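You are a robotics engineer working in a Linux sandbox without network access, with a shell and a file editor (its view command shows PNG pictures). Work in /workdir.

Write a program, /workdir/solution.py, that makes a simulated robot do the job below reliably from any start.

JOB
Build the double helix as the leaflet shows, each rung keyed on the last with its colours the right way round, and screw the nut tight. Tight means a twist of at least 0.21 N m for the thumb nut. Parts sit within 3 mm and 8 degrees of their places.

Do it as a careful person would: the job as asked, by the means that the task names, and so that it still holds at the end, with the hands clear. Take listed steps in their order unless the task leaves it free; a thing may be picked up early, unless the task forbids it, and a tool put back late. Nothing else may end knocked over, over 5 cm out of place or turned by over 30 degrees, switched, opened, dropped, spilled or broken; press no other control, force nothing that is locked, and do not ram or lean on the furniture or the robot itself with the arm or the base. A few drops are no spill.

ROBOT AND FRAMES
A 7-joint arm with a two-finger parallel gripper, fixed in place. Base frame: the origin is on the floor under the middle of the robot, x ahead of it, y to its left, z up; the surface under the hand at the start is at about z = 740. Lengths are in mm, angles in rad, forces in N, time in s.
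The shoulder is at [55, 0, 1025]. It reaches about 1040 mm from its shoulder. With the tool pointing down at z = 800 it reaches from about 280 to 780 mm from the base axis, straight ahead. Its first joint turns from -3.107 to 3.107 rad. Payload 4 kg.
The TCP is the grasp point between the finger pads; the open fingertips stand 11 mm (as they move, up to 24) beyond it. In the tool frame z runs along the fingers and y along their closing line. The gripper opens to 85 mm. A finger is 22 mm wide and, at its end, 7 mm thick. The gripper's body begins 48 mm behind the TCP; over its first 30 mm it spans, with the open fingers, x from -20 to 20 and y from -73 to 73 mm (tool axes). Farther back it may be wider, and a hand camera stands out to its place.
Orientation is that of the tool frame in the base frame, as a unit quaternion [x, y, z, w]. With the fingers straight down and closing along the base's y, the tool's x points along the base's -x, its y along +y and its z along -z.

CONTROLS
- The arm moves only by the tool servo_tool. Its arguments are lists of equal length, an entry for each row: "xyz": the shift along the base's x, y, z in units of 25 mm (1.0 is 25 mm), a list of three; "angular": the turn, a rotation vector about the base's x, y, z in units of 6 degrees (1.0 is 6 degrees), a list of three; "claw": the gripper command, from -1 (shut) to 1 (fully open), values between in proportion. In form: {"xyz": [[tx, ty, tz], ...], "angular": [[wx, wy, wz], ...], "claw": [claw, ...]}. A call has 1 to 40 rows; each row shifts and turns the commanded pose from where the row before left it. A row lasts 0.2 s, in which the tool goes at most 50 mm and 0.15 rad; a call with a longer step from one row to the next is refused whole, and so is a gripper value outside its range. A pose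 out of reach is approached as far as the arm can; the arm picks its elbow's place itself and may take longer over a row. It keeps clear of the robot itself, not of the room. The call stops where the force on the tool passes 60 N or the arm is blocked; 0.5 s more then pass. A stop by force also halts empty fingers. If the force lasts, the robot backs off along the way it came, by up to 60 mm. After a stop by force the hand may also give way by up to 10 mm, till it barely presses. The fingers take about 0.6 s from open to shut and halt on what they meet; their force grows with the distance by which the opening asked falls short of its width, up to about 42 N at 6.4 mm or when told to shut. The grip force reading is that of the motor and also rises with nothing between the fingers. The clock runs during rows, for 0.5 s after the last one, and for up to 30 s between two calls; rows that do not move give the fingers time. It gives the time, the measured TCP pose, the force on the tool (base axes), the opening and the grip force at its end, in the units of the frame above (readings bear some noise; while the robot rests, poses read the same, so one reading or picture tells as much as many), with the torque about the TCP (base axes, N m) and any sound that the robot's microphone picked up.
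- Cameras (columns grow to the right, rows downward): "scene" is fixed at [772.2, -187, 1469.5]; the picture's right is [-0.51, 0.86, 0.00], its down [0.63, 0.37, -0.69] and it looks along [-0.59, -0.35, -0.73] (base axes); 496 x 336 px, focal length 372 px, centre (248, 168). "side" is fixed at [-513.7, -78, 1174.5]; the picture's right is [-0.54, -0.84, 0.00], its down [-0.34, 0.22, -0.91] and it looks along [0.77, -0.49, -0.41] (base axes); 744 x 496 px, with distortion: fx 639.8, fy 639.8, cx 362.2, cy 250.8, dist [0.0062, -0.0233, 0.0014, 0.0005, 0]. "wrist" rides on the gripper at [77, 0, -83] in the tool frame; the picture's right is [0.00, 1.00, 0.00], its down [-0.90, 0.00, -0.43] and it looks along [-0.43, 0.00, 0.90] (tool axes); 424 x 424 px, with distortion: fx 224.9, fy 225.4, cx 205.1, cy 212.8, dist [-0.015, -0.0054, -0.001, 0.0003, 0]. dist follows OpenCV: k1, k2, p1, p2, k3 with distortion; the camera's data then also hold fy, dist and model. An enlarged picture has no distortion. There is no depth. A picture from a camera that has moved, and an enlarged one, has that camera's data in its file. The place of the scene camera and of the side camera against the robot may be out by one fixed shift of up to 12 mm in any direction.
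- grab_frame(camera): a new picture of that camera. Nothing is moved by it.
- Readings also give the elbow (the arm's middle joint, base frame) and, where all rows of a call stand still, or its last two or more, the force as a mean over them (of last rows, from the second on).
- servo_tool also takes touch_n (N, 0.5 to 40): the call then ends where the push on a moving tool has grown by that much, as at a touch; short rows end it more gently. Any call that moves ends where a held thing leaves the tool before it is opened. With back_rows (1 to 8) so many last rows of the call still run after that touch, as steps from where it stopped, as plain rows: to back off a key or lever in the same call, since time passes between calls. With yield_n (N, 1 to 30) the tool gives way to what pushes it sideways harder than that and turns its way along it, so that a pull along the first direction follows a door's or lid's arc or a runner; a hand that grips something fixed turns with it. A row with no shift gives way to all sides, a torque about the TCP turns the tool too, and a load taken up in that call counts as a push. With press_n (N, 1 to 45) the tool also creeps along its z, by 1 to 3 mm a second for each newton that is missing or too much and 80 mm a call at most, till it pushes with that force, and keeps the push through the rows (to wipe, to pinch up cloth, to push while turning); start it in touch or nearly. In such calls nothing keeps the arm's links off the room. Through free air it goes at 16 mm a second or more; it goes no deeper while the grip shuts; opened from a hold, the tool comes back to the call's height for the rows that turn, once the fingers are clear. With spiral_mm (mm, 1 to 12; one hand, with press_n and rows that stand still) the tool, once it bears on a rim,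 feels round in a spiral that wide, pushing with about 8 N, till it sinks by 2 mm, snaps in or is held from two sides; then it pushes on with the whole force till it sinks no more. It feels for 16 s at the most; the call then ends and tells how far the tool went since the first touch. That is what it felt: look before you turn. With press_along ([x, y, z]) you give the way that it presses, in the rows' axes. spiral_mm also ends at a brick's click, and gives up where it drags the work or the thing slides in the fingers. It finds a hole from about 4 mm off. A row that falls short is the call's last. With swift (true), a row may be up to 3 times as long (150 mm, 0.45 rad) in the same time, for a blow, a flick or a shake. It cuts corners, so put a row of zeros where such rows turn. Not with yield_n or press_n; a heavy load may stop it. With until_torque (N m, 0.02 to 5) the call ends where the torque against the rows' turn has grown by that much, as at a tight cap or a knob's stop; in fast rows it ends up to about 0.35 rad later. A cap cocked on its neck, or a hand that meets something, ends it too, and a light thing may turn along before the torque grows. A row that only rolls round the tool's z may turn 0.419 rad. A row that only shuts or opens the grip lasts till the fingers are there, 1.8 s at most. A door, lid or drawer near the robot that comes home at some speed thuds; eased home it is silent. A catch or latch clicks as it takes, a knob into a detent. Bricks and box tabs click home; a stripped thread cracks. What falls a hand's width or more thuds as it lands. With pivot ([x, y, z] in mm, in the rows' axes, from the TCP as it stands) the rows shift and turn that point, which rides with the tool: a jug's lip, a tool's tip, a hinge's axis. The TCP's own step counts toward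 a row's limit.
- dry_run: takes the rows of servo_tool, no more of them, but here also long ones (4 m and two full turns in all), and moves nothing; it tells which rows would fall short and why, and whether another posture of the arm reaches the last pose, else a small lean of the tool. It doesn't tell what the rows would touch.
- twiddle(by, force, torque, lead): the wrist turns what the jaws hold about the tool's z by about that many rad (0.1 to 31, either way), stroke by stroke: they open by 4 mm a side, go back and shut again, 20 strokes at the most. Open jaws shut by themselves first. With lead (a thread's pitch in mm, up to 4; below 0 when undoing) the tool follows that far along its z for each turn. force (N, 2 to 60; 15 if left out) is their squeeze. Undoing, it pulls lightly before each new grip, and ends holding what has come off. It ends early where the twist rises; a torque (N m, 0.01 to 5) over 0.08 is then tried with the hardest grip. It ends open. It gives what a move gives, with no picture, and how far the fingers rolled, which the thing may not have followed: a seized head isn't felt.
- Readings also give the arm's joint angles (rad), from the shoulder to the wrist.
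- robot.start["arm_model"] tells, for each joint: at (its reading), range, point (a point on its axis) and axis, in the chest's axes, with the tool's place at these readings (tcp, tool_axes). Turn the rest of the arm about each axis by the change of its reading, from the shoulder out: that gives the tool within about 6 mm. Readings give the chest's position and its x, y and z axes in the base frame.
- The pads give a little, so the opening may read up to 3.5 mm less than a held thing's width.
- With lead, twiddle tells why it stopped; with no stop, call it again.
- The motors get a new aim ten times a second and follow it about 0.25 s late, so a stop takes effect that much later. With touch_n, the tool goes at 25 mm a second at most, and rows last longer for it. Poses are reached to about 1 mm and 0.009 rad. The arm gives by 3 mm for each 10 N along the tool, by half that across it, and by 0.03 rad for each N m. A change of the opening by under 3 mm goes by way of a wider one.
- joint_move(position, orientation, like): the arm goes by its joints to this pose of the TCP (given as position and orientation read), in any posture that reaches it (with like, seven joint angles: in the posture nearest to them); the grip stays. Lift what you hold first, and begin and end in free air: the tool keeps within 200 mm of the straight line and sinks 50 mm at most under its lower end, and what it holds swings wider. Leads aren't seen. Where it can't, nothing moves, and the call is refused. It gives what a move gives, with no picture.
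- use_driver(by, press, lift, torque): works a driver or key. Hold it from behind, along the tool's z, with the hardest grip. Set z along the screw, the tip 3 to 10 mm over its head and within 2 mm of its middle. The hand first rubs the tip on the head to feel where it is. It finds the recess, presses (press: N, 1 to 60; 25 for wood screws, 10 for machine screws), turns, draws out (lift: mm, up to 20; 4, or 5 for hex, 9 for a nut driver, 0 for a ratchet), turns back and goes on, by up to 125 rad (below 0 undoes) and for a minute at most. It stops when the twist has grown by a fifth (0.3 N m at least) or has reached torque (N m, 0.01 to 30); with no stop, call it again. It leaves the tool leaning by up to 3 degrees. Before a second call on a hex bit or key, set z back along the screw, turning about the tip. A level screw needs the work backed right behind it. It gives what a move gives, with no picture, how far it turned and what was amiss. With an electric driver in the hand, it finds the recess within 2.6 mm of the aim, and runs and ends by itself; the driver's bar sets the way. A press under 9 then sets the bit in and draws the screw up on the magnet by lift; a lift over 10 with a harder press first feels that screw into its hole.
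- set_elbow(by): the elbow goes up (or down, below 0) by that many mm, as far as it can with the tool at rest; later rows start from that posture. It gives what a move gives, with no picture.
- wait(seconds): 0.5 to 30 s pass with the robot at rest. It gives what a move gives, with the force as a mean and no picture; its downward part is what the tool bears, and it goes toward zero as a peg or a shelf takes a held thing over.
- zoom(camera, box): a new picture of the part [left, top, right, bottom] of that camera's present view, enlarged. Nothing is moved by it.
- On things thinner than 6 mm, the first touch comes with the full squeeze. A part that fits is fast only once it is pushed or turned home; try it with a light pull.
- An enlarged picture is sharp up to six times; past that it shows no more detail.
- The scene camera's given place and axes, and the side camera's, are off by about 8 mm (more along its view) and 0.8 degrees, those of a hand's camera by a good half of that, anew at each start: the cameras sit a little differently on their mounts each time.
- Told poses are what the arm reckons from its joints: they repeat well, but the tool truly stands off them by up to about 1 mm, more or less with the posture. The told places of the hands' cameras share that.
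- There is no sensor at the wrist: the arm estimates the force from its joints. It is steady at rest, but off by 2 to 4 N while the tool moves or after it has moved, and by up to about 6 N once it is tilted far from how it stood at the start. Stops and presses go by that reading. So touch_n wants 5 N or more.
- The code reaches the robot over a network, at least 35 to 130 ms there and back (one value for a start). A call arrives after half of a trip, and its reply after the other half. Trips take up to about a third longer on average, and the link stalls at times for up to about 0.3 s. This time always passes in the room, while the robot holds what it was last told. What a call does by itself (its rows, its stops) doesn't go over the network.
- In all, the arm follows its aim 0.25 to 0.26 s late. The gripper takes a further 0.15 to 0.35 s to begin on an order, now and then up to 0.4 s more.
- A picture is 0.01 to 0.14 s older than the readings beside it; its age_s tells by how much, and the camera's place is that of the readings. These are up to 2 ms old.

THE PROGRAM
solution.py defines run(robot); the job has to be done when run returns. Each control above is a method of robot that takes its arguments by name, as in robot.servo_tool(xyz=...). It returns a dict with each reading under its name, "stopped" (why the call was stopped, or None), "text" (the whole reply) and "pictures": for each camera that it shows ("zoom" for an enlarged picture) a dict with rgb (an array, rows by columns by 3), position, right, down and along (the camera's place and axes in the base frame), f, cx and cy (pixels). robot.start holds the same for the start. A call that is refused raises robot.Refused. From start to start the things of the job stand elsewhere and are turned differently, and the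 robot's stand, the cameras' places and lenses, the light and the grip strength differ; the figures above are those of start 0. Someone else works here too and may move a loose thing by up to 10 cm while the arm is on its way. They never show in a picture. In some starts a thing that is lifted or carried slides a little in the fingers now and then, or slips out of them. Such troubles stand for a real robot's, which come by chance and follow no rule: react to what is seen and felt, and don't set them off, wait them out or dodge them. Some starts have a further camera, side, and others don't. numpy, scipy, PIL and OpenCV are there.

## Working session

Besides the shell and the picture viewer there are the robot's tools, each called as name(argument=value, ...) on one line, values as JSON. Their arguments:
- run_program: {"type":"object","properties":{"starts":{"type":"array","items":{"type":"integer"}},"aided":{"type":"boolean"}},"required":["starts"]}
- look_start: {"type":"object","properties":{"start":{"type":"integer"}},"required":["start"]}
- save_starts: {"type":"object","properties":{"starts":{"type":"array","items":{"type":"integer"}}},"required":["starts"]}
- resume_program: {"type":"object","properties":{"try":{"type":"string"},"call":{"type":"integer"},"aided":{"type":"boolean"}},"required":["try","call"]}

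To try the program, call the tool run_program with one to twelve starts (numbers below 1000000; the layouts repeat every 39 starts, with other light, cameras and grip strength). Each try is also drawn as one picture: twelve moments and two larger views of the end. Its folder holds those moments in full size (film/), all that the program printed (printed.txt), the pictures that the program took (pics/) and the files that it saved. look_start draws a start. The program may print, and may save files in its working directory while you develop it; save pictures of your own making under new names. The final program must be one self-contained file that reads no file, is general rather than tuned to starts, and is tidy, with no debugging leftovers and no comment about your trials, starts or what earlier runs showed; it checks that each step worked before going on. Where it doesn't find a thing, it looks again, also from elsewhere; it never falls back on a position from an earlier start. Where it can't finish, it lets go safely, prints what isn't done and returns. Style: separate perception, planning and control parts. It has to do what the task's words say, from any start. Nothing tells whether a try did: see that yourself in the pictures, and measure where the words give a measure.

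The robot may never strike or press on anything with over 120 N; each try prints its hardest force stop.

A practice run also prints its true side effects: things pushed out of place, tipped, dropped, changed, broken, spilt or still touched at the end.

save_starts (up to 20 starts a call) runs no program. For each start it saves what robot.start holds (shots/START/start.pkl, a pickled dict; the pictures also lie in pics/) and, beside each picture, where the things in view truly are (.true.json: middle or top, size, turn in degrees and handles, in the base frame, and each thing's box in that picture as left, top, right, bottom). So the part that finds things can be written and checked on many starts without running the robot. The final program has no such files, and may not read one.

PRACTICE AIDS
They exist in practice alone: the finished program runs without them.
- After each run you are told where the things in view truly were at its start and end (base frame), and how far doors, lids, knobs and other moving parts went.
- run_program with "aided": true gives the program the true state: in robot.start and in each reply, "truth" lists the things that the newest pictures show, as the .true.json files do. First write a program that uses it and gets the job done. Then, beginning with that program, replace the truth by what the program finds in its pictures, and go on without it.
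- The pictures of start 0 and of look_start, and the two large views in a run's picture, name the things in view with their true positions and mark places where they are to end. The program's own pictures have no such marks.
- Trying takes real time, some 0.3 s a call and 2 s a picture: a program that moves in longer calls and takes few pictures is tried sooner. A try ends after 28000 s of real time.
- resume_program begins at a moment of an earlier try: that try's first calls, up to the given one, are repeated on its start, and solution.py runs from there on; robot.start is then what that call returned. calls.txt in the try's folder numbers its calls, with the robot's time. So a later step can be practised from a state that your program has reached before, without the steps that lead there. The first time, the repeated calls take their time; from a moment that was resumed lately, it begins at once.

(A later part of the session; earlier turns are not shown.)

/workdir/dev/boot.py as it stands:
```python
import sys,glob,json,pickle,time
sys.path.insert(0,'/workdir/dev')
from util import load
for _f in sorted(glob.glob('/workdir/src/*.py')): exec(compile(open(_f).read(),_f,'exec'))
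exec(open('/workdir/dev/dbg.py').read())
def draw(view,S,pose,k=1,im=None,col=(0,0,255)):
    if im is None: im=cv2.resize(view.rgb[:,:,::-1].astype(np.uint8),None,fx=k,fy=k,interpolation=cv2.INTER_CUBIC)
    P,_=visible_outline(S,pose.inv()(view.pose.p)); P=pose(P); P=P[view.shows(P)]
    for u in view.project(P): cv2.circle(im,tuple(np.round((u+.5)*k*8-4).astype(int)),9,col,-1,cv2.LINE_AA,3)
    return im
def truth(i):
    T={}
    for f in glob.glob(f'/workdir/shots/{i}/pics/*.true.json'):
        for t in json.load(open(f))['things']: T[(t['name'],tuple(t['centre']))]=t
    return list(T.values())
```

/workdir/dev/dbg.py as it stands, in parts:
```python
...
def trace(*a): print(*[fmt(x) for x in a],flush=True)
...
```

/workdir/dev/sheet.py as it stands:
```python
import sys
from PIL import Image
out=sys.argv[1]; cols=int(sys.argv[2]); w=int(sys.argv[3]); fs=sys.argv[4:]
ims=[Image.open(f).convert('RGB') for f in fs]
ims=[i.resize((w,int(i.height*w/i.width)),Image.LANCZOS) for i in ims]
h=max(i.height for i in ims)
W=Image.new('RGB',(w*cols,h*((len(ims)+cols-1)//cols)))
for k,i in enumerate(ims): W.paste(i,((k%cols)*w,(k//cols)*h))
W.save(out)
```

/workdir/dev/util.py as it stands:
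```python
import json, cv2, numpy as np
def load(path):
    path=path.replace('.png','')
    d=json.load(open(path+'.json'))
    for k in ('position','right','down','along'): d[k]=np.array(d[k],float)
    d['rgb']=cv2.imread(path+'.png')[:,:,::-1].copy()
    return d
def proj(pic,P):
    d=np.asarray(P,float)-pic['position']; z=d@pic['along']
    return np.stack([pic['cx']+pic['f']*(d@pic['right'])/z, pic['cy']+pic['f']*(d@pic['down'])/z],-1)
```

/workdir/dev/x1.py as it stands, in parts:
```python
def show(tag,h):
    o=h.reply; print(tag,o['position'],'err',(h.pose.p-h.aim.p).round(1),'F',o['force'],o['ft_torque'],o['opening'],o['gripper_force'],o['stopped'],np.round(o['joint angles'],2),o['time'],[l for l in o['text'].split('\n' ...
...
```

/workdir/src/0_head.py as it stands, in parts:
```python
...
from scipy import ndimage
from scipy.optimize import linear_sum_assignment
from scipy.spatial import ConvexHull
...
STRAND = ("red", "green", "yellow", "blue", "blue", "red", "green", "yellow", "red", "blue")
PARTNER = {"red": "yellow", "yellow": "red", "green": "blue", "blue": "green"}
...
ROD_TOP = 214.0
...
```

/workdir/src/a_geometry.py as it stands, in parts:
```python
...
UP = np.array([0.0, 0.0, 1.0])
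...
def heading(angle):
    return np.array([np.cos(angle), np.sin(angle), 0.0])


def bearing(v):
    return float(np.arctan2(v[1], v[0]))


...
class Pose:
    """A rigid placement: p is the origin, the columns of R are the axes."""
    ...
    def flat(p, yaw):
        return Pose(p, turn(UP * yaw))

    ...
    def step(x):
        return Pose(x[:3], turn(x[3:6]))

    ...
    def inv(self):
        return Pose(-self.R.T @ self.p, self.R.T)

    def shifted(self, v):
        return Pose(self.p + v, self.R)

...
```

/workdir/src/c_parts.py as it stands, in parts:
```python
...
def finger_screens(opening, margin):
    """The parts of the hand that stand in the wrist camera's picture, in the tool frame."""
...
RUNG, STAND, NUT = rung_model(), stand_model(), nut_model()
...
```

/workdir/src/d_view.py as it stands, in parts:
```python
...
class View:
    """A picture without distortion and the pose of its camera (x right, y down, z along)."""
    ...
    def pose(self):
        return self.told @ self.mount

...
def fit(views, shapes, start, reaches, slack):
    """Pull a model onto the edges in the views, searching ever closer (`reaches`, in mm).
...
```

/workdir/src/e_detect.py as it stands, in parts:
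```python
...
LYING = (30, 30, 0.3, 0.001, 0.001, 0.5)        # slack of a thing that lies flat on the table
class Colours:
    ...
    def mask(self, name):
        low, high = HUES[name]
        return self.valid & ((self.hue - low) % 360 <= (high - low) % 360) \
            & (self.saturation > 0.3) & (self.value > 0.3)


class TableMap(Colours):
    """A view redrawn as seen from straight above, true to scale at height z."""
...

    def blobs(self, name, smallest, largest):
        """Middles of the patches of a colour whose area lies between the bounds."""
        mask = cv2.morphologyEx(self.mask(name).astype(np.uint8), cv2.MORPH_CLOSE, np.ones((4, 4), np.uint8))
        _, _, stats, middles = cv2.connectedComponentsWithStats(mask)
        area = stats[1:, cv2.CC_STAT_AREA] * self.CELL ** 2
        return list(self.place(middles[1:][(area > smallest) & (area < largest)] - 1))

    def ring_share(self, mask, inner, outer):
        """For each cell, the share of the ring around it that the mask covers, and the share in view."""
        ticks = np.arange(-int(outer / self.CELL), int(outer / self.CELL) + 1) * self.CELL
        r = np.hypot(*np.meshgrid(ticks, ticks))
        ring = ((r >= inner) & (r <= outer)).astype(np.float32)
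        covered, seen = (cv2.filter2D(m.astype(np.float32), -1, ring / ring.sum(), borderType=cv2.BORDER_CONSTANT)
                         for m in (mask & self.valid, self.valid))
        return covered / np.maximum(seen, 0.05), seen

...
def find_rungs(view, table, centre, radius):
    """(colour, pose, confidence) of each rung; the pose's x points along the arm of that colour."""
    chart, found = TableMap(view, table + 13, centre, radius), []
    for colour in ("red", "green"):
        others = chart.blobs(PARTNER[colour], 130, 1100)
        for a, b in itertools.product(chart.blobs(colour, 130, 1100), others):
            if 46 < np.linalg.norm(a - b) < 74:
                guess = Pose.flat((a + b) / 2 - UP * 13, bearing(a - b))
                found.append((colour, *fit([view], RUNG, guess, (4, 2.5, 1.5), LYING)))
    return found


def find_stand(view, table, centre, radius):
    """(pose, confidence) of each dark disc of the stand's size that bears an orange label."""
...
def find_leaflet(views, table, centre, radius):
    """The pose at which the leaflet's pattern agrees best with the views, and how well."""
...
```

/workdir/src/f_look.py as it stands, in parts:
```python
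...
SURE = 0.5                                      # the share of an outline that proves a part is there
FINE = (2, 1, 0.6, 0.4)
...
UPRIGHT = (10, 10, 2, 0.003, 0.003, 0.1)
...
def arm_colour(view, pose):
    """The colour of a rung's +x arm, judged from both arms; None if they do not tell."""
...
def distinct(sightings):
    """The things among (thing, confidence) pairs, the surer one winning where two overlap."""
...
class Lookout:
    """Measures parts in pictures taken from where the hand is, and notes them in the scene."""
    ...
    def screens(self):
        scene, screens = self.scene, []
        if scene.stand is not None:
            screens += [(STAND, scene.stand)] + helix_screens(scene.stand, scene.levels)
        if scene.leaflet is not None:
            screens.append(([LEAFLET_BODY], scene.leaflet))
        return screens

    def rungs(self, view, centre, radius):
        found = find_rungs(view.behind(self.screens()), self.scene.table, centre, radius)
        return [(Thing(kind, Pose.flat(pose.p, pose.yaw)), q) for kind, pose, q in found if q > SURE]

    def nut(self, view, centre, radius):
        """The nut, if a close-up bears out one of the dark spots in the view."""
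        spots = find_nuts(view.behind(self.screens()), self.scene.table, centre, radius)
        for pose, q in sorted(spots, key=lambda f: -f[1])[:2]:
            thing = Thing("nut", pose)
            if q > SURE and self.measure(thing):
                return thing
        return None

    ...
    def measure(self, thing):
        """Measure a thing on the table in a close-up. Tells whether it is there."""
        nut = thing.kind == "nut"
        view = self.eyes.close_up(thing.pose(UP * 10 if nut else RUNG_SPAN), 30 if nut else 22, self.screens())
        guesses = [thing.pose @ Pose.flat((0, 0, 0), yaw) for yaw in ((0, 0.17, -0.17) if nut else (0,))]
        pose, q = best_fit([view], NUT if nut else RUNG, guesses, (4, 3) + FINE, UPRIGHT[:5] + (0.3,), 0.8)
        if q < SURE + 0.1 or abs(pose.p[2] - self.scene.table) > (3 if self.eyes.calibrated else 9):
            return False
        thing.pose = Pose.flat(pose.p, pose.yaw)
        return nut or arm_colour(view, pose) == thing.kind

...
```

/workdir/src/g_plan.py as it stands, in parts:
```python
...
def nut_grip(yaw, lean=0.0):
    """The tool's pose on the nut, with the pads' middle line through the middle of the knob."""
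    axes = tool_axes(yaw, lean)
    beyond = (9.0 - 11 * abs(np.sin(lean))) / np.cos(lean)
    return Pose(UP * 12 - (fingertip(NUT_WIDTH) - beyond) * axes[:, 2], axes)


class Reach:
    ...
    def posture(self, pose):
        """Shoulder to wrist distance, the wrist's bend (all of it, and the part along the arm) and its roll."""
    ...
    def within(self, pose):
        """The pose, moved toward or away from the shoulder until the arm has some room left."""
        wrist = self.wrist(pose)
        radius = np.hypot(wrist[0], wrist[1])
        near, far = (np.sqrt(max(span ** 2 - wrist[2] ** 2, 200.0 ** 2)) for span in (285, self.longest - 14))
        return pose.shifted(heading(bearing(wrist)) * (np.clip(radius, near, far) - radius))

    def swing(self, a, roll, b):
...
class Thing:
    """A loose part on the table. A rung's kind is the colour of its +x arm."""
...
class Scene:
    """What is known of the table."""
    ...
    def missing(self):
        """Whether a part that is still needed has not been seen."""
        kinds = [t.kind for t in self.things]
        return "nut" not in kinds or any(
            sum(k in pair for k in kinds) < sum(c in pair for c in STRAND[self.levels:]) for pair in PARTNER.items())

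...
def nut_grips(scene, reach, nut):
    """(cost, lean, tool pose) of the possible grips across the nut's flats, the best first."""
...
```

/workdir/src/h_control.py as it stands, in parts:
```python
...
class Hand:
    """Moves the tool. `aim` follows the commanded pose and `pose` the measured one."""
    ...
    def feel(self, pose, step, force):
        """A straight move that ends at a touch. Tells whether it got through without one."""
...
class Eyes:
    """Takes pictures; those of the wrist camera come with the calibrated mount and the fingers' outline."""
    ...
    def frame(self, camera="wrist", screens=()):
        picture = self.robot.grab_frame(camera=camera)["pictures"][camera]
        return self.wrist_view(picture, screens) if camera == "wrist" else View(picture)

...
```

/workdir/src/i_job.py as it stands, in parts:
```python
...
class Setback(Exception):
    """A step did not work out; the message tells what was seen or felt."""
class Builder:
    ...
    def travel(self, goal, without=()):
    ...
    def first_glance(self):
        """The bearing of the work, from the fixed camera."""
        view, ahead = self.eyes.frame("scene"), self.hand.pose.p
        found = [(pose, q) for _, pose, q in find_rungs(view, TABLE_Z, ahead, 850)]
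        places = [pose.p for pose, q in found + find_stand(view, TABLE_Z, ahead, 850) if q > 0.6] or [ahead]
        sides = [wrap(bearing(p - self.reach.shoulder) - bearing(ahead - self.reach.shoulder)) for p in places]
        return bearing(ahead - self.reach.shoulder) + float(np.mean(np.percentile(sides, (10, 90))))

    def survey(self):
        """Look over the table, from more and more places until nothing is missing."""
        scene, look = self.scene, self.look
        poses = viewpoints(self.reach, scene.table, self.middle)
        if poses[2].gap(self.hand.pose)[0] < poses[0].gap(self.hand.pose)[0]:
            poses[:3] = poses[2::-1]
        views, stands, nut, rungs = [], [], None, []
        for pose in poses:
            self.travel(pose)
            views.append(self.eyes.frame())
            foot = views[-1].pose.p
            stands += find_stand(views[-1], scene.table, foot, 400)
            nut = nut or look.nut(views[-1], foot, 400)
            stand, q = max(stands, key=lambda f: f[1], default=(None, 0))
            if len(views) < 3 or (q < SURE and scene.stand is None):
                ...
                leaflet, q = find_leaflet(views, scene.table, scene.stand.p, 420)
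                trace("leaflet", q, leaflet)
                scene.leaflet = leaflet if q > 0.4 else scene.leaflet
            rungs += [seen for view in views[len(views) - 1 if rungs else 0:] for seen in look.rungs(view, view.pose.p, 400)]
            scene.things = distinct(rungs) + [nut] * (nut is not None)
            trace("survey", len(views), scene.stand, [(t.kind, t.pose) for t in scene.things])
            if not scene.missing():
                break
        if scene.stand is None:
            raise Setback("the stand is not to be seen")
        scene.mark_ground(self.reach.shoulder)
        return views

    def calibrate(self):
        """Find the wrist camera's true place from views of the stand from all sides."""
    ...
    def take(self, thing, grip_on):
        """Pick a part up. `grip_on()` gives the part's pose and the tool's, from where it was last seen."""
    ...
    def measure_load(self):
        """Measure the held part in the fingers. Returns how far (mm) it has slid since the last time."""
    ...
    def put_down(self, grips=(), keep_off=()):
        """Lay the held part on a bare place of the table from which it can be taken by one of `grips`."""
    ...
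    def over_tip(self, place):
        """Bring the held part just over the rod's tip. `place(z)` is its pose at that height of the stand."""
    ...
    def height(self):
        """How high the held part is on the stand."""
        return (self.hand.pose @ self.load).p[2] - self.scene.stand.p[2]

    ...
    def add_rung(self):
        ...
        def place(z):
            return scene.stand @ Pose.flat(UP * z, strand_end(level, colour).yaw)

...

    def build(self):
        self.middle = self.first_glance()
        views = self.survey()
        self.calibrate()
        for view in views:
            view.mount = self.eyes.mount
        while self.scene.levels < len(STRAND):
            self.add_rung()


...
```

```bash
cd /workdir; cut -c1-330 runs/011_start0/printed.txt | head -50; ls runs/011_start0/pics | tail -6; wc -l solution.py
```

```text
travel True t8 <-10.5 -440.7 1135.8|-0.1 -20.2 -99.4> e[ 0.5 -0.3  0.2] F[0.7, 0.7, -0.8] o85.2 j[-1.8  0.1 -0.1  1.6  0.   1.2 -0. ]   [526.09 1.16 0.92 -0.00]
travel True t14 <230.1 -412.5 1135.7|0.2 -20.0 -67.6> e[0.4 0.  0.1] F[0.6, 1.0, -0.7] o85.2 j[-1.4  0.1 -0.3  1.6  0.   1.2 -0. ]   [526.09 1.16 0.92 -0.00]
travel True t20 <420.6 -262.6 1135.4|-0.2 -19.9 -36.4> e[ 0.3  0.4 -0.2] F[-0.5, -0.2, -0.1] o85.2 j[-1.2  0.1 -0.6  1.5  0.1  1.2 -0.1]   [526.09 1.16 0.92 0.00]
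leaflet 0.76 <100.0 -710.3 740.0|0.0 0.0 165.9>
survey 3 <175.0 -553.3 740.0|0.0 0.0 -74.2> [[red <278.6 -343.7 740.0|0.0 0.0 83.3>] [red <308.6 -570.4 740.0|0.0 0.0 95.5>] [red <-45.0 -579.9 740.0|0.0 0.0 -97.0>] [red <24.0 -539.6 740.0|0.0 0.0 -88.1>] [red <397.4 -551.3 740.0|0.0 0.0 -84.9>] [green <548.3 -505.4 740.0|0.0 0.0 -74.4>] [green <414.6 -362.9 740.0|0.0 0.0 -80.5
travel True t58 <115.8 -613.6 1055.4|0.0 -20.0 -84.9> e[ 0.3 -0.1 -0.2] F[0.4, -0.2, 0.6] o85.2 j[-1.6  0.5 -0.3  1.2  0.2  1.1 -0.1]   [602.86 1.06 0.87 -0.00]
survey 4 <175.0 -553.3 740.0|0.0 0.0 -74.2> [[red <278.6 -343.7 740.0|0.0 0.0 83.3>] [red <308.6 -570.4 740.0|0.0 0.0 95.5>] [red <-45.0 -579.9 740.0|0.0 0.0 -97.0>] [red <24.0 -539.6 740.0|0.0 0.0 -88.1>] [red <397.4 -551.3 740.0|0.0 0.0 -84.9>] [green <548.3 -505.4 740.0|0.0 0.0 -74.4>] [green <414.6 -362.9 740.0|0.0 0.0 -80.5
travel True t65 <452.6 -474.4 1055.4|-0.1 -19.8 -50.6> e[ 0.3  0.6 -0.2] F[-0.6, 0.5, 0.0] o85.2 j[-1.1  0.5 -0.4  1.2  0.3  1.1 -0.2]   [602.86 1.06 0.87 -0.00]
survey 5 <175.0 -553.3 740.0|0.0 0.0 -74.2> [[red <278.6 -343.7 740.0|0.0 0.0 83.3>] [red <308.6 -570.4 740.0|0.0 0.0 95.5>] [red <-45.0 -579.9 740.0|0.0 0.0 -97.0>] [red <24.0 -539.6 740.0|0.0 0.0 -88.1>] [red <397.4 -551.3 740.0|0.0 0.0 -84.9>] [green <548.3 -505.4 740.0|0.0 0.0 -74.4>] [green <414.6 -362.9 740.0|0.0 0.0 -80.5
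travel True t72 <390.7 -131.8 1055.9|0.1 -19.8 -21.8> e[0.1 0.4 0.3] F[0.6, 0.3, -0.5] o85.2 j[-1.2 -0.1 -0.7  2.  -0.1  0.9  0.2]   [407.24 0.91 0.79 -0.00]
survey 6 <175.0 -553.3 740.0|0.0 0.0 -74.2> [[red <278.6 -343.7 740.0|0.0 0.0 83.3>] [red <308.6 -570.4 740.0|0.0 0.0 95.5>] [red <-45.0 -579.9 740.0|0.0 0.0 -97.0>] [red <24.0 -539.6 740.0|0.0 0.0 -88.1>] [red <397.4 -551.3 740.0|0.0 0.0 -84.9>] [green <548.3 -505.4 740.0|0.0 0.0 -74.4>] [green <412.1 -370.7 740.0|0.0 0.0 -79.7
travel True t77 <261.5 -268.7 1055.1|0.0 -20.1 -53.2> e[ 0.7  0.8 -0.5] F[0.4, 0.1, -0.3] o85.2 j[-1.4 -0.2 -0.3  2.  -0.1  0.9  0.1]   [395.27 0.92 0.80 -0.00]
survey 7 <175.0 -553.3 740.0|0.0 0.0 -74.2> [[red <278.6 -343.7 740.0|0.0 0.0 83.3>] [red <308.6 -570.4 740.0|0.0 0.0 95.5>] [red <-45.0 -579.9 740.0|0.0 0.0 -97.0>] [red <24.0 -539.6 740.0|0.0 0.0 -88.1>] [red <397.4 -551.3 740.0|0.0 0.0 -84.9>] [green <548.3 -505.4 740.0|0.0 0.0 -74.4>] [green <412.1 -370.7 740.0|0.0 0.0 -79.7
travel True t82 <107.3 -332.3 1055.8|0.1 -20.1 -82.1> e[0.3 0.4 0.2] F[1.3, 1.2, -0.7] o85.2 j[-1.6 -0.2 -0.1  2.  -0.   0.9  0.1]   [395.27 0.92 0.80 -0.00]
survey 8 <175.0 -553.3 740.0|0.0 0.0 -74.2> [[red <278.6 -343.7 740.0|0.0 0.0 83.3>] [red <308.6 -570.4 740.0|0.0 0.0 95.5>] [red <-45.0 -579.9 740.0|0.0 0.0 -97.0>] [red <24.0 -539.6 740.0|0.0 0.0 -88.1>] [red <397.4 -551.3 740.0|0.0 0.0 -84.9>] [green <548.3 -505.4 740.0|0.0 0.0 -74.4>] [green <412.1 -370.7 740.0|0.0 0.0 -79.7
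travel True t87 <-81.3 -326.1 1055.7|0.1 -20.3 -113.7> e[0.6 0.5 0.1] F[0.9, -0.3, 0.1] o85.2 j[-1.8 -0.1  0.2  2.   0.   0.9 -0. ]   [407.24 0.91 0.79 -0.00]
survey 9 <175.0 -553.3 740.0|0.0 0.0 -74.2> [[red <278.6 -343.7 740.0|0.0 0.0 83.3>] [red <308.6 -570.4 740.0|0.0 0.0 95.5>] [red <-45.0 -579.9 740.0|0.0 0.0 -97.0>] [red <24.0 -539.6 740.0|0.0 0.0 -88.1>] [red <397.4 -551.3 740.0|0.0 0.0 -84.9>] [green <548.3 -505.4 740.0|0.0 0.0 -74.4>] [green <-151.1 -501.8 740.0|0.0 0.0 -148
travel True t93 <-268.0 -344.9 1115.8|-0.0 -20.0 -133.7> e[-0.1  0.2  0.2] F[1.0, 0.2, 0.1] o85.2 j[-2.   0.1  0.4  1.6 -0.1  1.1  0.1]   [531.43 1.11 0.89 -0.00]
survey 10 <175.0 -553.3 740.0|0.0 0.0 -74.2> [[red <278.6 -343.7 740.0|0.0 0.0 83.3>] [red <308.6 -570.4 740.0|0.0 0.0 95.5>] [red <-45.0 -579.9 740.0|0.0 0.0 -97.0>] [red <24.0 -539.6 740.0|0.0 0.0 -88.1>] [red <397.4 -551.3 740.0|0.0 0.0 -84.9>] [green <548.3 -505.4 740.0|0.0 0.0 -74.4>] [green <-151.1 -501.8 740.0|0.0 0.0 -14
travel True t106 <536.4 -14.3 1115.4|0.1 -20.2 -1.8> e[ 0.5  0.2 -0.2] F[-0.9, -1.0, 1.0] o85.2 j[-0.6  0.2 -0.7  1.5  0.2  1.1 -0.2]   [531.43 1.11 0.89 0.00]
survey 11 <175.0 -553.3 740.0|0.0 0.0 -74.2> [[red <278.6 -343.7 740.0|0.0 0.0 83.3>] [red <308.6 -570.4 740.0|0.0 0.0 95.5>] [red <-45.0 -579.9 740.0|0.0 0.0 -97.0>] [red <24.0 -539.6 740.0|0.0 0.0 -88.1>] [red <397.4 -551.3 740.0|0.0 0.0 -84.9>] [green <548.3 -505.4 740.0|0.0 0.0 -74.4>] [green <-151.1 -501.8 740.0|0.0 0.0 -14
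travel True t116 <194.7 -521.2 1030.3|0.2 20.2 59.3> e[0.8 0.3 0.3] F[-0.5, 0.4, -0.6] o85.2 j[-1.6  0.5 -0.7  1.4  0.7  1.2  1.8]   [555.09 1.09 0.84 2.07]
stand 0.85 0.93 <177.0 -562.4 745.5|-0.4 0.2 -74.5>
travel True t121 <204.4 -557.1 1030.1|0.0 -0.3 -9.4> e[-0.2  1.1  0.1] F[-1.2, 0.8, 1.0] o85.2 j[-1.5  0.7 -0.5  0.9  0.3  1.6  1. ]   [656.95 1.53 1.00 1.15]
stand 0.84 0.89 <172.8 -559.8 744.5|0.0 0.4 -74.6>
travel True t127 <180.2 -577.2 1030.5|-0.2 -14.2 -78.0> e[0.1 0.5 0.5] F[0.3, 0.4, -0.2] o85.2 j[-1.5  0.5 -0.3  1.2  0.2  1.1 -0.1]   [597.33 1.12 0.90 0.00]
stand 0.86 0.86 <174.5 -553.7 743.2|0.3 0.2 -74.5>
travel True t133 <148.1 -570.0 1030.3|0.1 5.6 -146.8> e[-0.1  0.7  0.3] F[0.3, -0.3, 0.7] o85.2 j[-1.5  0.7 -0.   0.9 -0.1  1.6 -1.1]   [668.69 1.60 1.00 -1.10]
stand 0.87 0.87 <180.4 -555.9 744.6|0.2 -0.3 -74.4>
travel True t139 <144.7 -530.2 1029.4|0.2 20.1 144.6> e[-0.3  1.4 -0.6] F[-0.4, 0.4, -0.2] o85.2 j[-1.5  0.4  0.2  1.5 -0.4  1.1 -2. ]   [555.09 1.09 0.84 -2.07]
stand 0.84 0.82 <180.5 -559.9 745.6|-0.3 -0.3 -74.7>
mount <-3.3 -5.3 2.7|0.2 0.2 0.3> [0.18 0.23 0.33] <177.5 -559.3 739.6|0.0 0.0 -74.7> [0.26 0.27 0.28 0.35 0.28]
level 0 yellow True <397.4 -551.3 740.0|0.0 0.0 -84.9>
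travel False t149 <242.2 -529.3 1032.6|1.1 18.0 -87.2> e[0.  0.  0.2] F[-1.0, 1.4, 1.9] o30.4 j[-1.3  1.  -0.3  0.4  0.1  2.1 -0.3]   [533.20 0.56 0.50 2.29]
travel False t154 <245.4 -530.4 920.9|1.0 16.9 -81.8> e[0.2 0.  0.3] F[-1.1, 0.9, 2.0] o30.4 j[-1.4  1.  -0.2  0.8  0.1  1.7 -0.2]   [533.20 0.56 0.50 2.29]
travel True t164 <395.1 -518.0 823.7|0.4 20.1 95.2> e[0.6 0.4 0. ] F[1.1, 0.5, -0.9] o30.4 j[-1.3  0.9 -0.6  1.5  1.   0.8  1.8]   [533.20 0.56 0.50 2.29]
shut t169 <399.6 -519.3 768.8|0.3 20.0 94.1> e[-0.4  0.6  0.2] F[0.4, 0.6, -0.3] o13.9 j[-1.2  1.  -0.6  1.5  1.1  0.7  1.7]  
held 0.94 <-21.8 0.5 38.7|-0.5 19.8 -0.3>
travel False t181 <289.4 -516.3 1029.8|-0.6 17.2 -53.3> e[-0.1  0.  -0.3] F[-0.5, 0.2, 2.4] o13.9 j[-1.1  1.   0.2  0.4 -0.1  2.1  0.3]   [523.30 0.89 0.77 -3.06]
travel True t192 <168.3 -527.3 1027.2|0.5 19.6 105.1> e[-0.2 -0.4 -0.4] F[0.3, 0.1, -0.8] o13.9 j[-1.   0.4  0.6  1.6 -0.3  0.9 -2.8]   [523.30 0.89 0.77 -3.06]
held 0.91 <-22.0 0.2 39.1|-0.6 19.7 -0.0>
stand 0.81 0.84 <177.6 -559.3 739.6|0.0 0.0 -74.5>
held 0.90 <-21.8 0.0 38.8|-0.6 19.9 -0.1>
over tip t196 <169.2 -526.3 986.3|0.4 20.0 105.6> e[0.1 0.3 0.2] F[0.2, -0.1, 0.4] o13.9 j[-1.   0.4  0.6  1.7 -0.4  0.8 -2.8]   <0.5 -0.6 0.6|-0.1 0.1 0.1>
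slide t205 <168.8 -527.2 803.7|0.4 20.0 105.6> e[-0.  -0.2  1. ] F[0.3, -0.2, 0.1] o13.9 j[-1.2  0.7  0.2  1.9 -0.6  0.3 -2.5]   35.04
held 0.82 <-21.6 -0.1 38.3|-0.7 20.1 -0.1>
held 0.83 <-21.2 0.3 38.3|-0.6 20.2 -0.1>
seat t208 <169.0 -527.4 794.7|0.4 20.2 105.4> e[ 0.  -0.2  2.5] F[-0.4, 3.3, 3.5] o13.9 j[-1.2  0.7  0.2  1.9 -0.7  0.3 -2.5]   0.41
on rod 0.85 <0.5 -0.2 0.8|-0.2 -0.3 -0.1>
level 1 blue True <548.3 -505.4 740.0|0.0 0.0 -74.4>
121_zoom.json
121_zoom.png
128_wrist.json
128_wrist.png
129_zoom.json
129_zoom.png
1556 solution.py
```

```bash
cd /workdir && grep "survey 11" runs/011_start0/printed.txt; ls runs/011_start0/pics/*.png | head -20; python3 dev/sheet.py dev/a.png 3 560 $(ls runs/011_start0/pics/*wrist.png | sed -n 2,4p) runs/011_start0/pics/128_wrist.png runs/011_start0/pics/129_zoom.png runs/011_start0/pics/121_zoom.png
```

```text
survey 11 <175.0 -553.3 740.0|0.0 0.0 -74.2> [[red <278.6 -343.7 740.0|0.0 0.0 83.3>] [red <308.6 -570.4 740.0|0.0 0.0 95.5>] [red <-45.0 -579.9 740.0|0.0 0.0 -97.0>] [red <24.0 -539.6 740.0|0.0 0.0 -88.1>] [red <397.4 -551.3 740.0|0.0 0.0 -84.9>] [green <548.3 -505.4 740.0|0.0 0.0 -74.4>] [green <-151.1 -501.8 740.0|0.0 0.0 -148.0>] [green <412.1 -370.7 740.0|0.0 0.0 -79.7>] [green <19.8 -359.9 740.0|0.0 0.0 120.6>] [nut <373.3 -674.8 741.0|0.0 0.0 -2.0>]]
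runs/011_start0/pics/000_scene.png
runs/011_start0/pics/000_side.png
runs/011_start0/pics/000_wrist.png
runs/011_start0/pics/001_scene.png
runs/011_start0/pics/005_wrist.png
runs/011_start0/pics/009_wrist.png
runs/011_start0/pics/010_zoom.png
runs/011_start0/pics/014_wrist.png
runs/011_start0/pics/018_wrist.png
runs/011_start0/pics/022_wrist.png
runs/011_start0/pics/026_wrist.png
runs/011_start0/pics/030_wrist.png
runs/011_start0/pics/034_wrist.png
runs/011_start0/pics/038_wrist.png
runs/011_start0/pics/042_wrist.png
runs/011_start0/pics/047_wrist.png
runs/011_start0/pics/051_wrist.png
runs/011_start0/pics/052_zoom.png
runs/011_start0/pics/053_zoom.png
runs/011_start0/pics/057_wrist.png
```

View /workdir/dev/a.png

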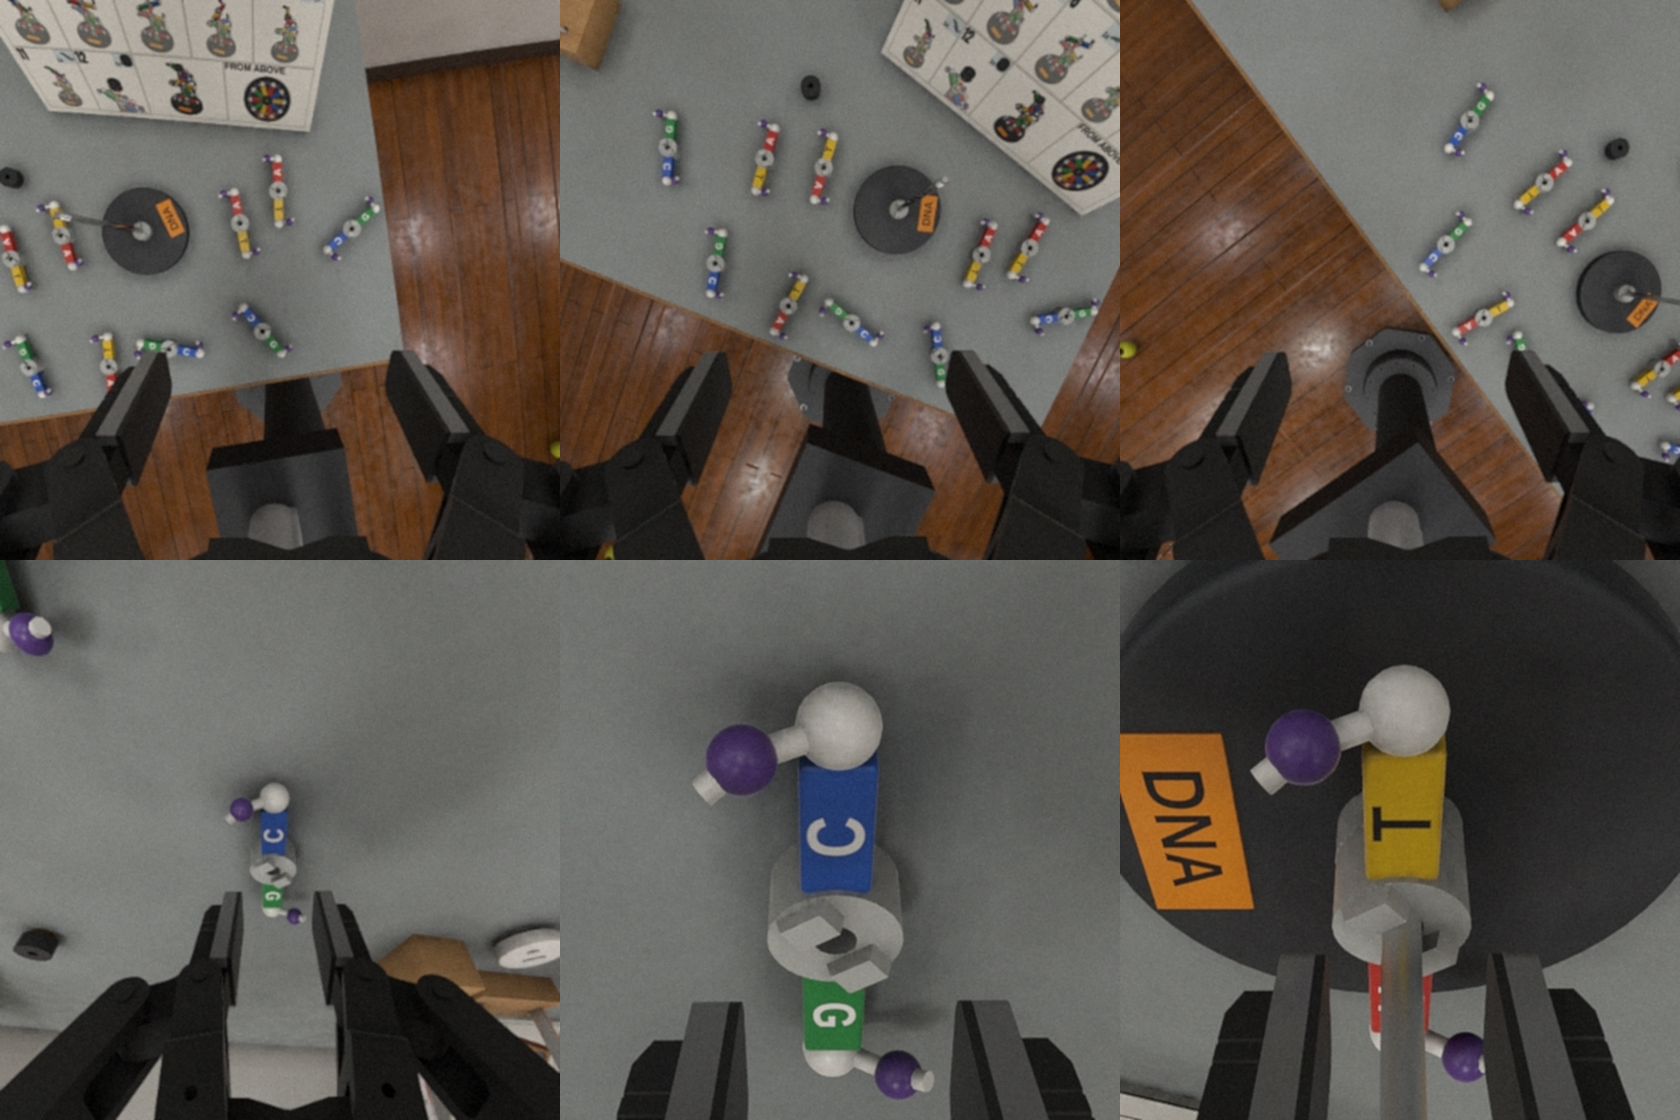

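```bash
cd /workdir && tail -5 runs/011_start0/calls.txt; head -8 runs/011_start0/calls.txt; cat runs/011_start0/pics/129_zoom.json; ls runs/011_start0; df -h /workdir | tail -1; du -sh runs
```

```text
104 222.0 s servo_tool
105 228.2 s servo_tool
106 229.4 s wait
107 229.5 s grab_frame
108 229.6 s zoom
1 0.1 s grab_frame
2 6.7 s servo_tool
3 7.8 s wait
4 8.0 s grab_frame
5 12.5 s servo_tool
6 13.7 s wait
7 13.8 s grab_frame
8 14.2 s zoom
{"position": [512.6, -377.0, 876.9], "right": [0.9615, 0.2747, -0.0031], "down": [0.1945, -0.673, 0.7136], "along": [0.194, -0.6867, -0.7006], "f": 664.5, "cx": 203.4, "cy": 221.8, "age_s": 0.031}calls.txt
film
film.png
pics
printed.txt
solution.py
/dev/vda        252G  1.6G   80G   2% /
87M	runs
```

```bash
cd /workdir && cat >> dev/dbg.py <<'E'
import pickle
SNAPS=[]; NPIC=[0]
def enc(x):
    if isinstance(x,Pose): return ('P',x.p,x.R)
    if isinstance(x,Thing): return ('T',x.kind,enc(x.pose))
    for n in ('RUNG','NUT','STAND'):
        if x is globals()[n]: return ('S',n)
    if isinstance(x,View): return ('V',x.index,enc(x.mount),enc(x.screens[0][1]) if x.screens else None,x.opening)
    if isinstance(x,(list,tuple)): return ('L',[enc(y) for y in x])
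    return ('X',x)
def snap_scene(scene,eyes):
    h=eyes.hand
    return dict(table=scene.table,stand=enc(scene.stand),levels=scene.levels,leaflet=enc(scene.leaflet),things=enc(scene.things),
      spread=None if scene.spread is None else scene.spread.points,ground=None if scene.ground is None else scene.ground.points,
      mount=enc(eyes.mount),cal=eyes.calibrated,pose=enc(h.pose),aim=enc(h.aim),roll=h.roll,opening=h.opening,pic=NPIC[0])
def _wrap(name):
    f=getattr(Lookout,name)
    def g(self,*a):
        if RECORD:
            SNAPS.append(dict(name=name,args=enc(a),**snap_scene(self.scene,self.eyes)))
            print('#%d %s'%(len(SNAPS)-1,name),end=' ')
            pickle.dump(SNAPS,open('snaps.pkl','wb'))
        return f(self,*a)
    setattr(Lookout,name,g)
RECORD=__name__=='<run_path>'
for _n in [n for n in vars(Lookout) if not n.startswith('_') and n not in ('screens','rungs')]: _wrap(_n)
def _count(name):
    f=getattr(Eyes,name)
    def g(self,*a,**k):
        v=f(self,*a,**k); v.index=NPIC[0]; v.opening=self.hand.opening; NPIC[0]+=1
        return v
    setattr(Eyes,name,g)
_count('frame'); _count('close_up')
E
cat >> dev/boot.py <<'E'
def pics_of(run):
    return [f for f in sorted(glob.glob(f'/workdir/runs/{run}*/pics/*.png'),key=lambda f:int(f.split('/')[-1].split('_')[0])) if '/000_' not in f]
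class Replay:
    """fake robot that hands out the recorded pictures from an index on"""
    def __init__(s,run,k):
        s.files=pics_of(run); s.k=k; s.used=[]
        st=int(glob.glob(f'/workdir/runs/{run}*')[0].split('start')[-1])
        s.start=pickle.load(open('/workdir/shots/0/start.pkl','rb'))
        s.first=load(glob.glob(f'/workdir/runs/{run}*/pics/000_wrist.png')[0])
    def next(s,key):
        f=s.files[s.k]; s.k+=1; s.used.append(f)
        assert (key=='zoom')==('zoom' in f),(key,f)
        return {'pictures':{key:load(f)}}
    def grab_frame(s,camera): return s.next(camera)
    def zoom(s,camera,box): return s.next('zoom')
def restore(run,i):
    sn=pickle.load(open(glob.glob(f'/workdir/runs/{run}*/snaps.pkl')[0],'rb'))[i]
    rob=Replay(run,sn['pic']); hand=Hand(rob); eyes=Eyes(rob,hand); eyes.first=View(rob.first); scene=Scene()
    def dec(x):
        k=x[0]
        if k=='P': return Pose(x[1],x[2])
        if k=='T': return Thing(x[1],dec(x[2]))
        if k=='S': return globals()[x[1]]
        if k=='L': return [dec(y) for y in x[1]]
        if k=='V': return View(load(rob.files[x[1]]),dec(x[2]),[(finger_screens(x[4],1 if sn['cal'] else 9),dec(x[3]))] if x[3] else [])
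        return x[1]
    for k in ('stand','leaflet','things'): setattr(scene,k,dec(sn[k]))
    scene.table,scene.levels=sn['table'],sn['levels']
    for k in ('spread','ground'): setattr(scene,k,None if sn[k] is None else ConvexHull(sn[k]))
    eyes.mount,eyes.calibrated=dec(sn['mount']),sn['cal']
    hand.pose,hand.aim,hand.roll,hand.opening=dec(sn['pose']),dec(sn['aim']),sn['roll'],sn['opening']
    look=Lookout(eyes,scene); args=dec(sn['args'])
    return look,sn['name'],args
E
cat > dev/t1.py <<'E'
from boot import *
F=pics_of('011')
mount=Pose.step((-3.3,-5.3,2.7,*np.radians([.18,.23,.33])))
v=View(load(F[-1]),mount)
p0=Pose.flat((548.3,-505.4,739.6),np.radians(-74.4))
for st in (p0,Pose.flat((550,-512,739.6),np.radians(-74.4))):
    p,q=fit([v],RUNG,st,(4,3)+FINE,UPRIGHT[:5]+(.3,)); trace(p,q,arm_colour(v,p))
v=View(load(F[-2]),mount); trace([(c,p,q) for c,p,q in find_rungs(v,739.6,p0.p,230)])
for f in F[1:3]:
    v=View(load(f)); trace([(c,p,q) for c,p,q in find_rungs(v,740,v.pose.p,400)])
E
cd dev && python3 t1.py
```

```text
<548.2 -507.0 738.6|0.0 0.0 -74.6> 0.36 green
<549.4 -511.9 739.8|-0.0 -0.0 -74.6> 0.97 green
[]
[[red <-45.0 -579.9 740.0|-0.0 0.0 -97.0> 0.81] [red <-3.5 -559.7 740.0|0.0 0.0 -17.4> 0.34] [red <24.0 -539.6 740.0|0.0 0.0 -88.1> 0.80] [red <314.8 -568.1 740.0|-0.0 0.0 95.9> 0.77] [red <284.6 -340.6 740.0|-0.0 -0.0 84.9> 0.61] [green <176.9 -354.6 740.0|0.0 -0.0 -19.2> 0.67]]
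[[red <-49.1 -581.9 740.0|0.0 0.0 -96.9> 0.72] [red <400.6 -547.4 740.0|0.0 0.0 -85.1> 0.77] [red <-11.4 -558.3 740.0|-0.0 0.0 -15.5> 0.36] [red <19.0 -541.8 740.0|0.0 0.0 -87.6> 0.76] [red <308.6 -570.4 740.0|0.0 -0.0 95.5> 0.84] [red <278.6 -343.7 740.0|0.0 -0.0 83.3> 0.84] [green <548.3 -505.4 740.0|0.0 0.0 -74.4> 0.77] [green <414.5 -362.9 740.0|0.0 0.0 -80.5> 0.72]]
```

```bash
cd /workdir/dev && cat > t1.py <<'E'
from boot import *
F=pics_of('011')
ims=[]
for f,rad in ((F[1],330),(F[2],330),(F[-2],130)):
    v=View(load(f)); c=v.pose.p if rad>200 else (548,-505,0)
    ch=TableMap(v,753,c,rad)
    im=np.zeros(ch.hue.shape+(3,),np.uint8)
    for n,col in (('red',(0,0,255)),('green',(0,255,0)),('blue',(255,0,0)),('yellow',(0,255,255)),('purple',(255,0,255))): im[ch.mask(n)]=col
    ims.append(cv2.resize(im,(660,660),interpolation=cv2.INTER_NEAREST))
    for n in ('green','blue'):
        mask = cv2.morphologyEx(ch.mask(n).astype(np.uint8), cv2.MORPH_CLOSE, np.ones((4, 4), np.uint8))
        _, _, stats, middles = cv2.connectedComponentsWithStats(mask)
        print(n,[(int(a*4),ch.place(m)[:2].round().tolist()) for a,m in zip(stats[1:,4],middles[1:]) if a>3])
cv2.imwrite('a.png',np.hstack(ims))
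E
python3 t1.py
```

```text
green [(28, [74.0, -751.0]), (52, [-37.0, -730.0]), (36, [-34.0, -712.0]), (112, [-184.0, -521.0]), (80, [-168.0, -510.0]), (284, [207.0, -364.0]), (96, [10.0, -340.0]), (112, [-1.0, -324.0])]
blue [(56, [-65.0, -724.0]), (60, [-60.0, -705.0]), (440, [-126.0, -484.0]), (504, [33.0, -382.0]), (544, [151.0, -344.0])]
green [(52, [49.0, -754.0]), (72, [-65.0, -733.0]), (44, [-50.0, -715.0]), (348, [556.0, -533.0]), (288, [420.0, -390.0]), (80, [209.0, -368.0]), (64, [191.0, -363.0]), (96, [5.0, -340.0]), (116, [-5.0, -325.0])]
blue [(104, [-78.0, -709.0]), (548, [541.0, -476.0]), (456, [30.0, -383.0]), (380, [144.0, -345.0]), (492, [410.0, -332.0])]
green [(116, [569.0, -561.0]), (56, [561.0, -543.0])]
blue [(540, [549.0, -491.0])]
```

View /workdir/dev/a.png

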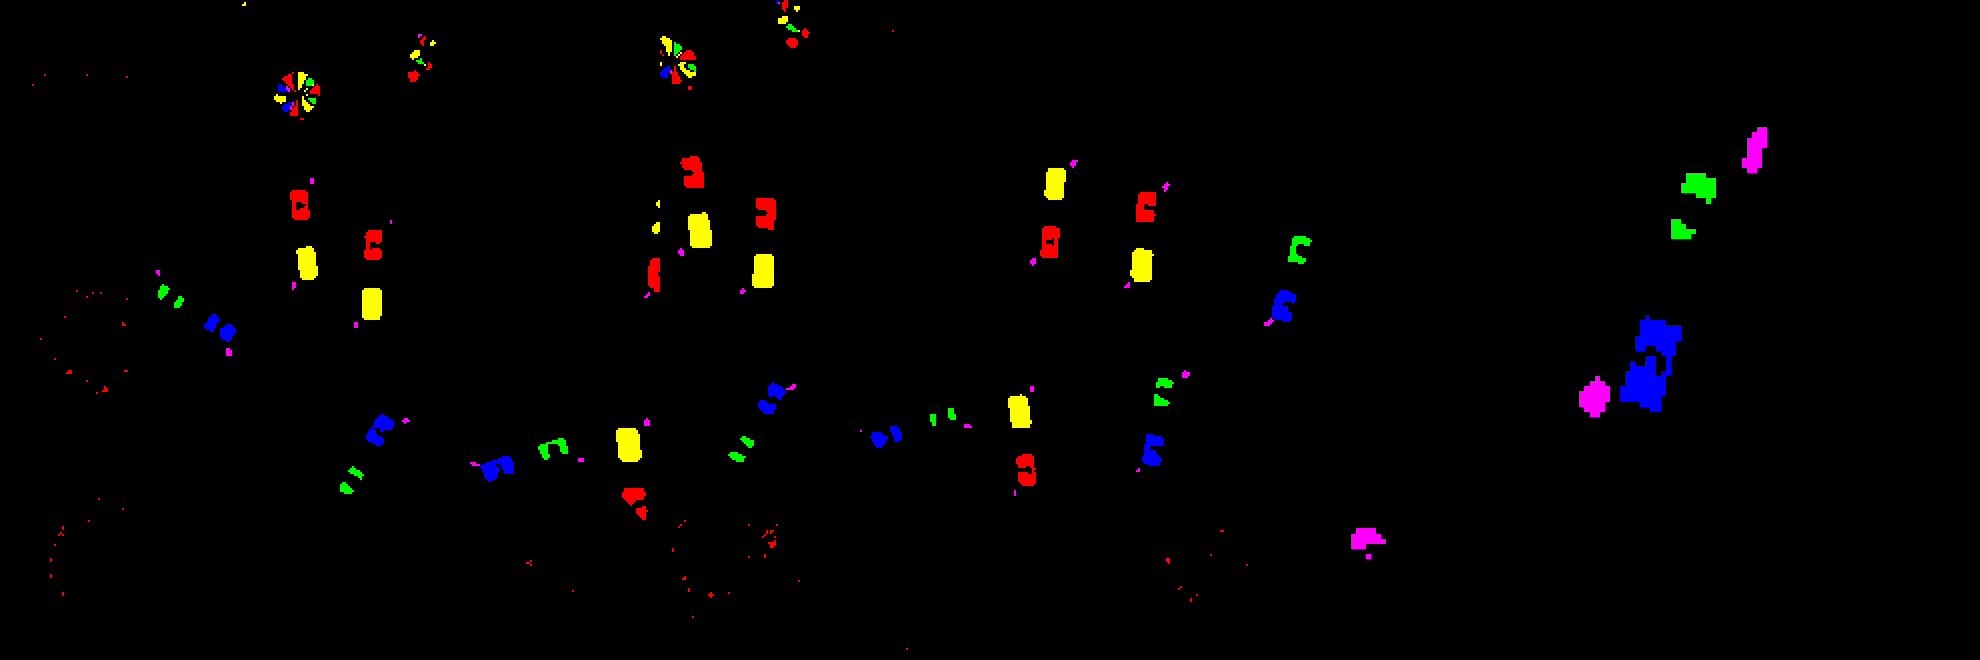

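```bash
cd /workdir && python3 - <<'E'
p='src/e_detect.py'; s=open(p).read()
old=s[s.index('    def blobs('):s.index('    def ring_share')]
new='''    def arms(self, name):
        """Middles of the patches of a colour that may be a rung's arm, which its letter can cut in two."""
        mask, found = self.mask(name).astype(np.uint8), []
        mask &= cv2.blur(mask.astype(np.float32), (3, 3)) > 0.3
        for gap, smallest in ((9, 50), (3, 200)):
            labels, count = ndimage.label(cv2.dilate(mask, np.ones((gap, gap), np.uint8)))
            areas = np.bincount(labels[mask > 0], minlength=count + 1)[1:] * self.CELL ** 2
            for (rows, columns), area in zip(ndimage.find_objects(labels), areas):
                p = self.place(((columns.start + columns.stop - 1) / 2, (rows.start + rows.stop - 1) / 2))
                if smallest < area < 1100 and all(np.linalg.norm(p - q) > 5 for q in found):
                    found.append(p)
        return found

'''
s=s.replace(old,new)
s=s.replace('''        others = chart.blobs(PARTNER[colour], 130, 1100)
        for a, b in itertools.product(chart.blobs(colour, 130, 1100), others):
''','''        for a, b in itertools.product(chart.arms(colour), chart.arms(PARTNER[colour])):
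''')
s=s.replace('(self.saturation > 0.3) & (self.value > 0.3)','(self.saturation > 0.26) & (self.value > 0.3)')
s=s.replace("fit([view], RUNG, guess, (4, 2.5, 1.5), LYING)","fit([view], RUNG, guess, (5, 4, 2.5, 1.5), LYING)")
open(p,'w').write(s)

p='src/g_plan.py'; s=open(p).read()
s=s.replace('''        return pose.shifted(heading(bearing(wrist)) * (np.clip(radius, near, far) - radius))
''','''
        def at(r):
            return pose.shifted(heading(bearing(wrist)) * (r - radius))

        def overbent(r):
            return self.posture(at(r))[1] - 1.88

        best = np.clip(radius, near, far)
        return at(brentq(overbent, near, best, xtol=0.5) if overbent(near) < 0 < overbent(best) else best)
''')
open(p,'w').write(s)
p='src/0_head.py'; s=open(p).read()
s=s.replace('import linear_sum_assignment','import brentq, linear_sum_assignment')
open(p,'w').write(s)

p='src/f_look.py'; s=open(p).read()
s=s.replace('''        guesses = [thing.pose @ Pose.flat((0, 0, 0), yaw) for yaw in ((0, 0.17, -0.17) if nut else (0,))]
''','''        offsets = [(0, 0), (0, 0.17), (0, -0.17)] if nut else [(0, 0), (6, 0), (-6, 0)]
        guesses = [thing.pose @ Pose.flat((x, 0, 0), yaw) for x, yaw in offsets]
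''')
s=s.replace('''        if q < SURE + 0.1 or abs''','''        trace("measure", thing.kind, q, thing.pose.inv() @ pose)
        if q < SURE + 0.1 or abs''')
s=s.replace('''    def nut(self, view''','''    def take_stock(self, views):
        """Note the leaflet and all rungs that the views show."""
        scene = self.scene
        searches = [(scene.stand.p, 420)] if scene.leaflet is None else [(scene.leaflet.p, 32), (scene.stand.p, 420)]
        for centre, radius in searches:
            leaflet, q = find_leaflet(views[:5], scene.table, centre, radius)
            trace("leaflet", q, leaflet)
            if q > 0.5:
                scene.leaflet = leaflet
                break
        seen = [sighting for view in views for sighting in self.rungs(view, view.pose.p, 400)]
        scene.things = distinct(seen) + [t for t in scene.things if t.kind == "nut"]
        trace("stock", len(views), scene.stand, [(t.kind, t.pose) for t in scene.things])

    def nut(self, view''')
open(p,'w').write(s)

p='src/i_job.py'; s=open(p).read()
old=s[s.index('        views, stands, nut, rungs'):s.index('        if scene.stand is None:\n            raise Setback("the stand is not to be seen")')]
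new='''        views, stands, nut = [], [], None
        for pose in poses:
            self.travel(pose)
            views.append(self.eyes.frame())
            foot = views[-1].pose.p
            stands += find_stand(views[-1], scene.table, foot, 400)
            nut = nut or look.nut(views[-1], foot, 400)
            stand, q = max(stands, key=lambda f: f[1], default=(None, 0))
            if q >= SURE and (scene.stand is None or np.linalg.norm(stand.p - scene.stand.p) > 12):
                scene.stand = Pose.flat((*stand.p[:2], scene.table), stand.yaw)
            if len(views) >= 3 and scene.stand is not None:
                scene.things = [nut] if nut else []
                look.take_stock(views)
                if not scene.missing():
                    break
'''
s=s.replace(old,new)
old=s[s.index('    def build(self):'):]
new='''    # ---- the nut

    def take_nut(self, nut):
        """Take the nut by the best grip. Tells whether the hand stands upright on it."""
        def grip_on():
            grips = nut_grips(self.scene, self.reach, nut)
            if not grips:
                raise Setback("the nut is out of reach")
            return nut.pose, grips[0][2]

        self.take(nut, grip_on)
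        return self.load.tilt < 0.1

    def add_nut(self):
        scene, hand = self.scene, self.hand
        nut = next((t for t in scene.things if t.kind == "nut"), None)
        if nut is None:
            raise Setback("the nut is not to be seen")
        while not self.take_nut(nut):
            self.put_down([nut_grip(0)])
        yaw = bearing(scene.stand.p - self.reach.shoulder) - self.load.inv().yaw

        def place(z):
            return Pose.flat(scene.stand.p + UP * z, yaw)

        self.over_tip(place)
        hand.feel(place(ROD_TOP - 8) @ self.load.inv(), 2, 6)
        self.measure_load()
        trace("nut on tip", hand, self.height(), scene.stand, self.load, self.eyes.mount)

    def build(self):
        self.middle = self.first_glance()
        views = self.survey()
        self.calibrate()
        for view in views:
            view.mount = self.eyes.mount
        self.look.take_stock(views)
        while self.scene.levels < len(STRAND):
            self.add_rung()
        self.add_nut()


def run(robot):
    Builder(robot).build()
'''
s=s.replace(old,new)
open(p,'w').write(s)
E
sed -i "s/('screens','rungs')/('screens','rungs','take_stock')/" dev/dbg.py
cd dev && cat > t1.py <<'E'
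from boot import *
F=pics_of('011')
for f in F[1:3]+F[4:5]+F[-2:-1]:
    v=View(load(f)); t=time.time(); r=find_rungs(v,740,v.pose.p,400); trace(time.time()-t,len(r),[(c,q) for c,p,q in r])
E
python3 t1.py; ./build.sh dev/dbg.py
```

```text
0.17 8 [[red 0.81] [red 0.27] [red 0.80] [red 0.77] [red 0.61] [green 0.81] [green 0.67] [green 0.78]]
0.20 10 [[red 0.73] [red 0.77] [red 0.33] [red 0.76] [red 0.84] [red 0.85] [green 0.77] [green 0.77] [green 0.75] [green 0.60]]
0.14 5 [[red 0.80] [red 0.70] [red 0.75] [green 0.80] [green 0.76]]
0.05 1 [[green 0.41]]
```

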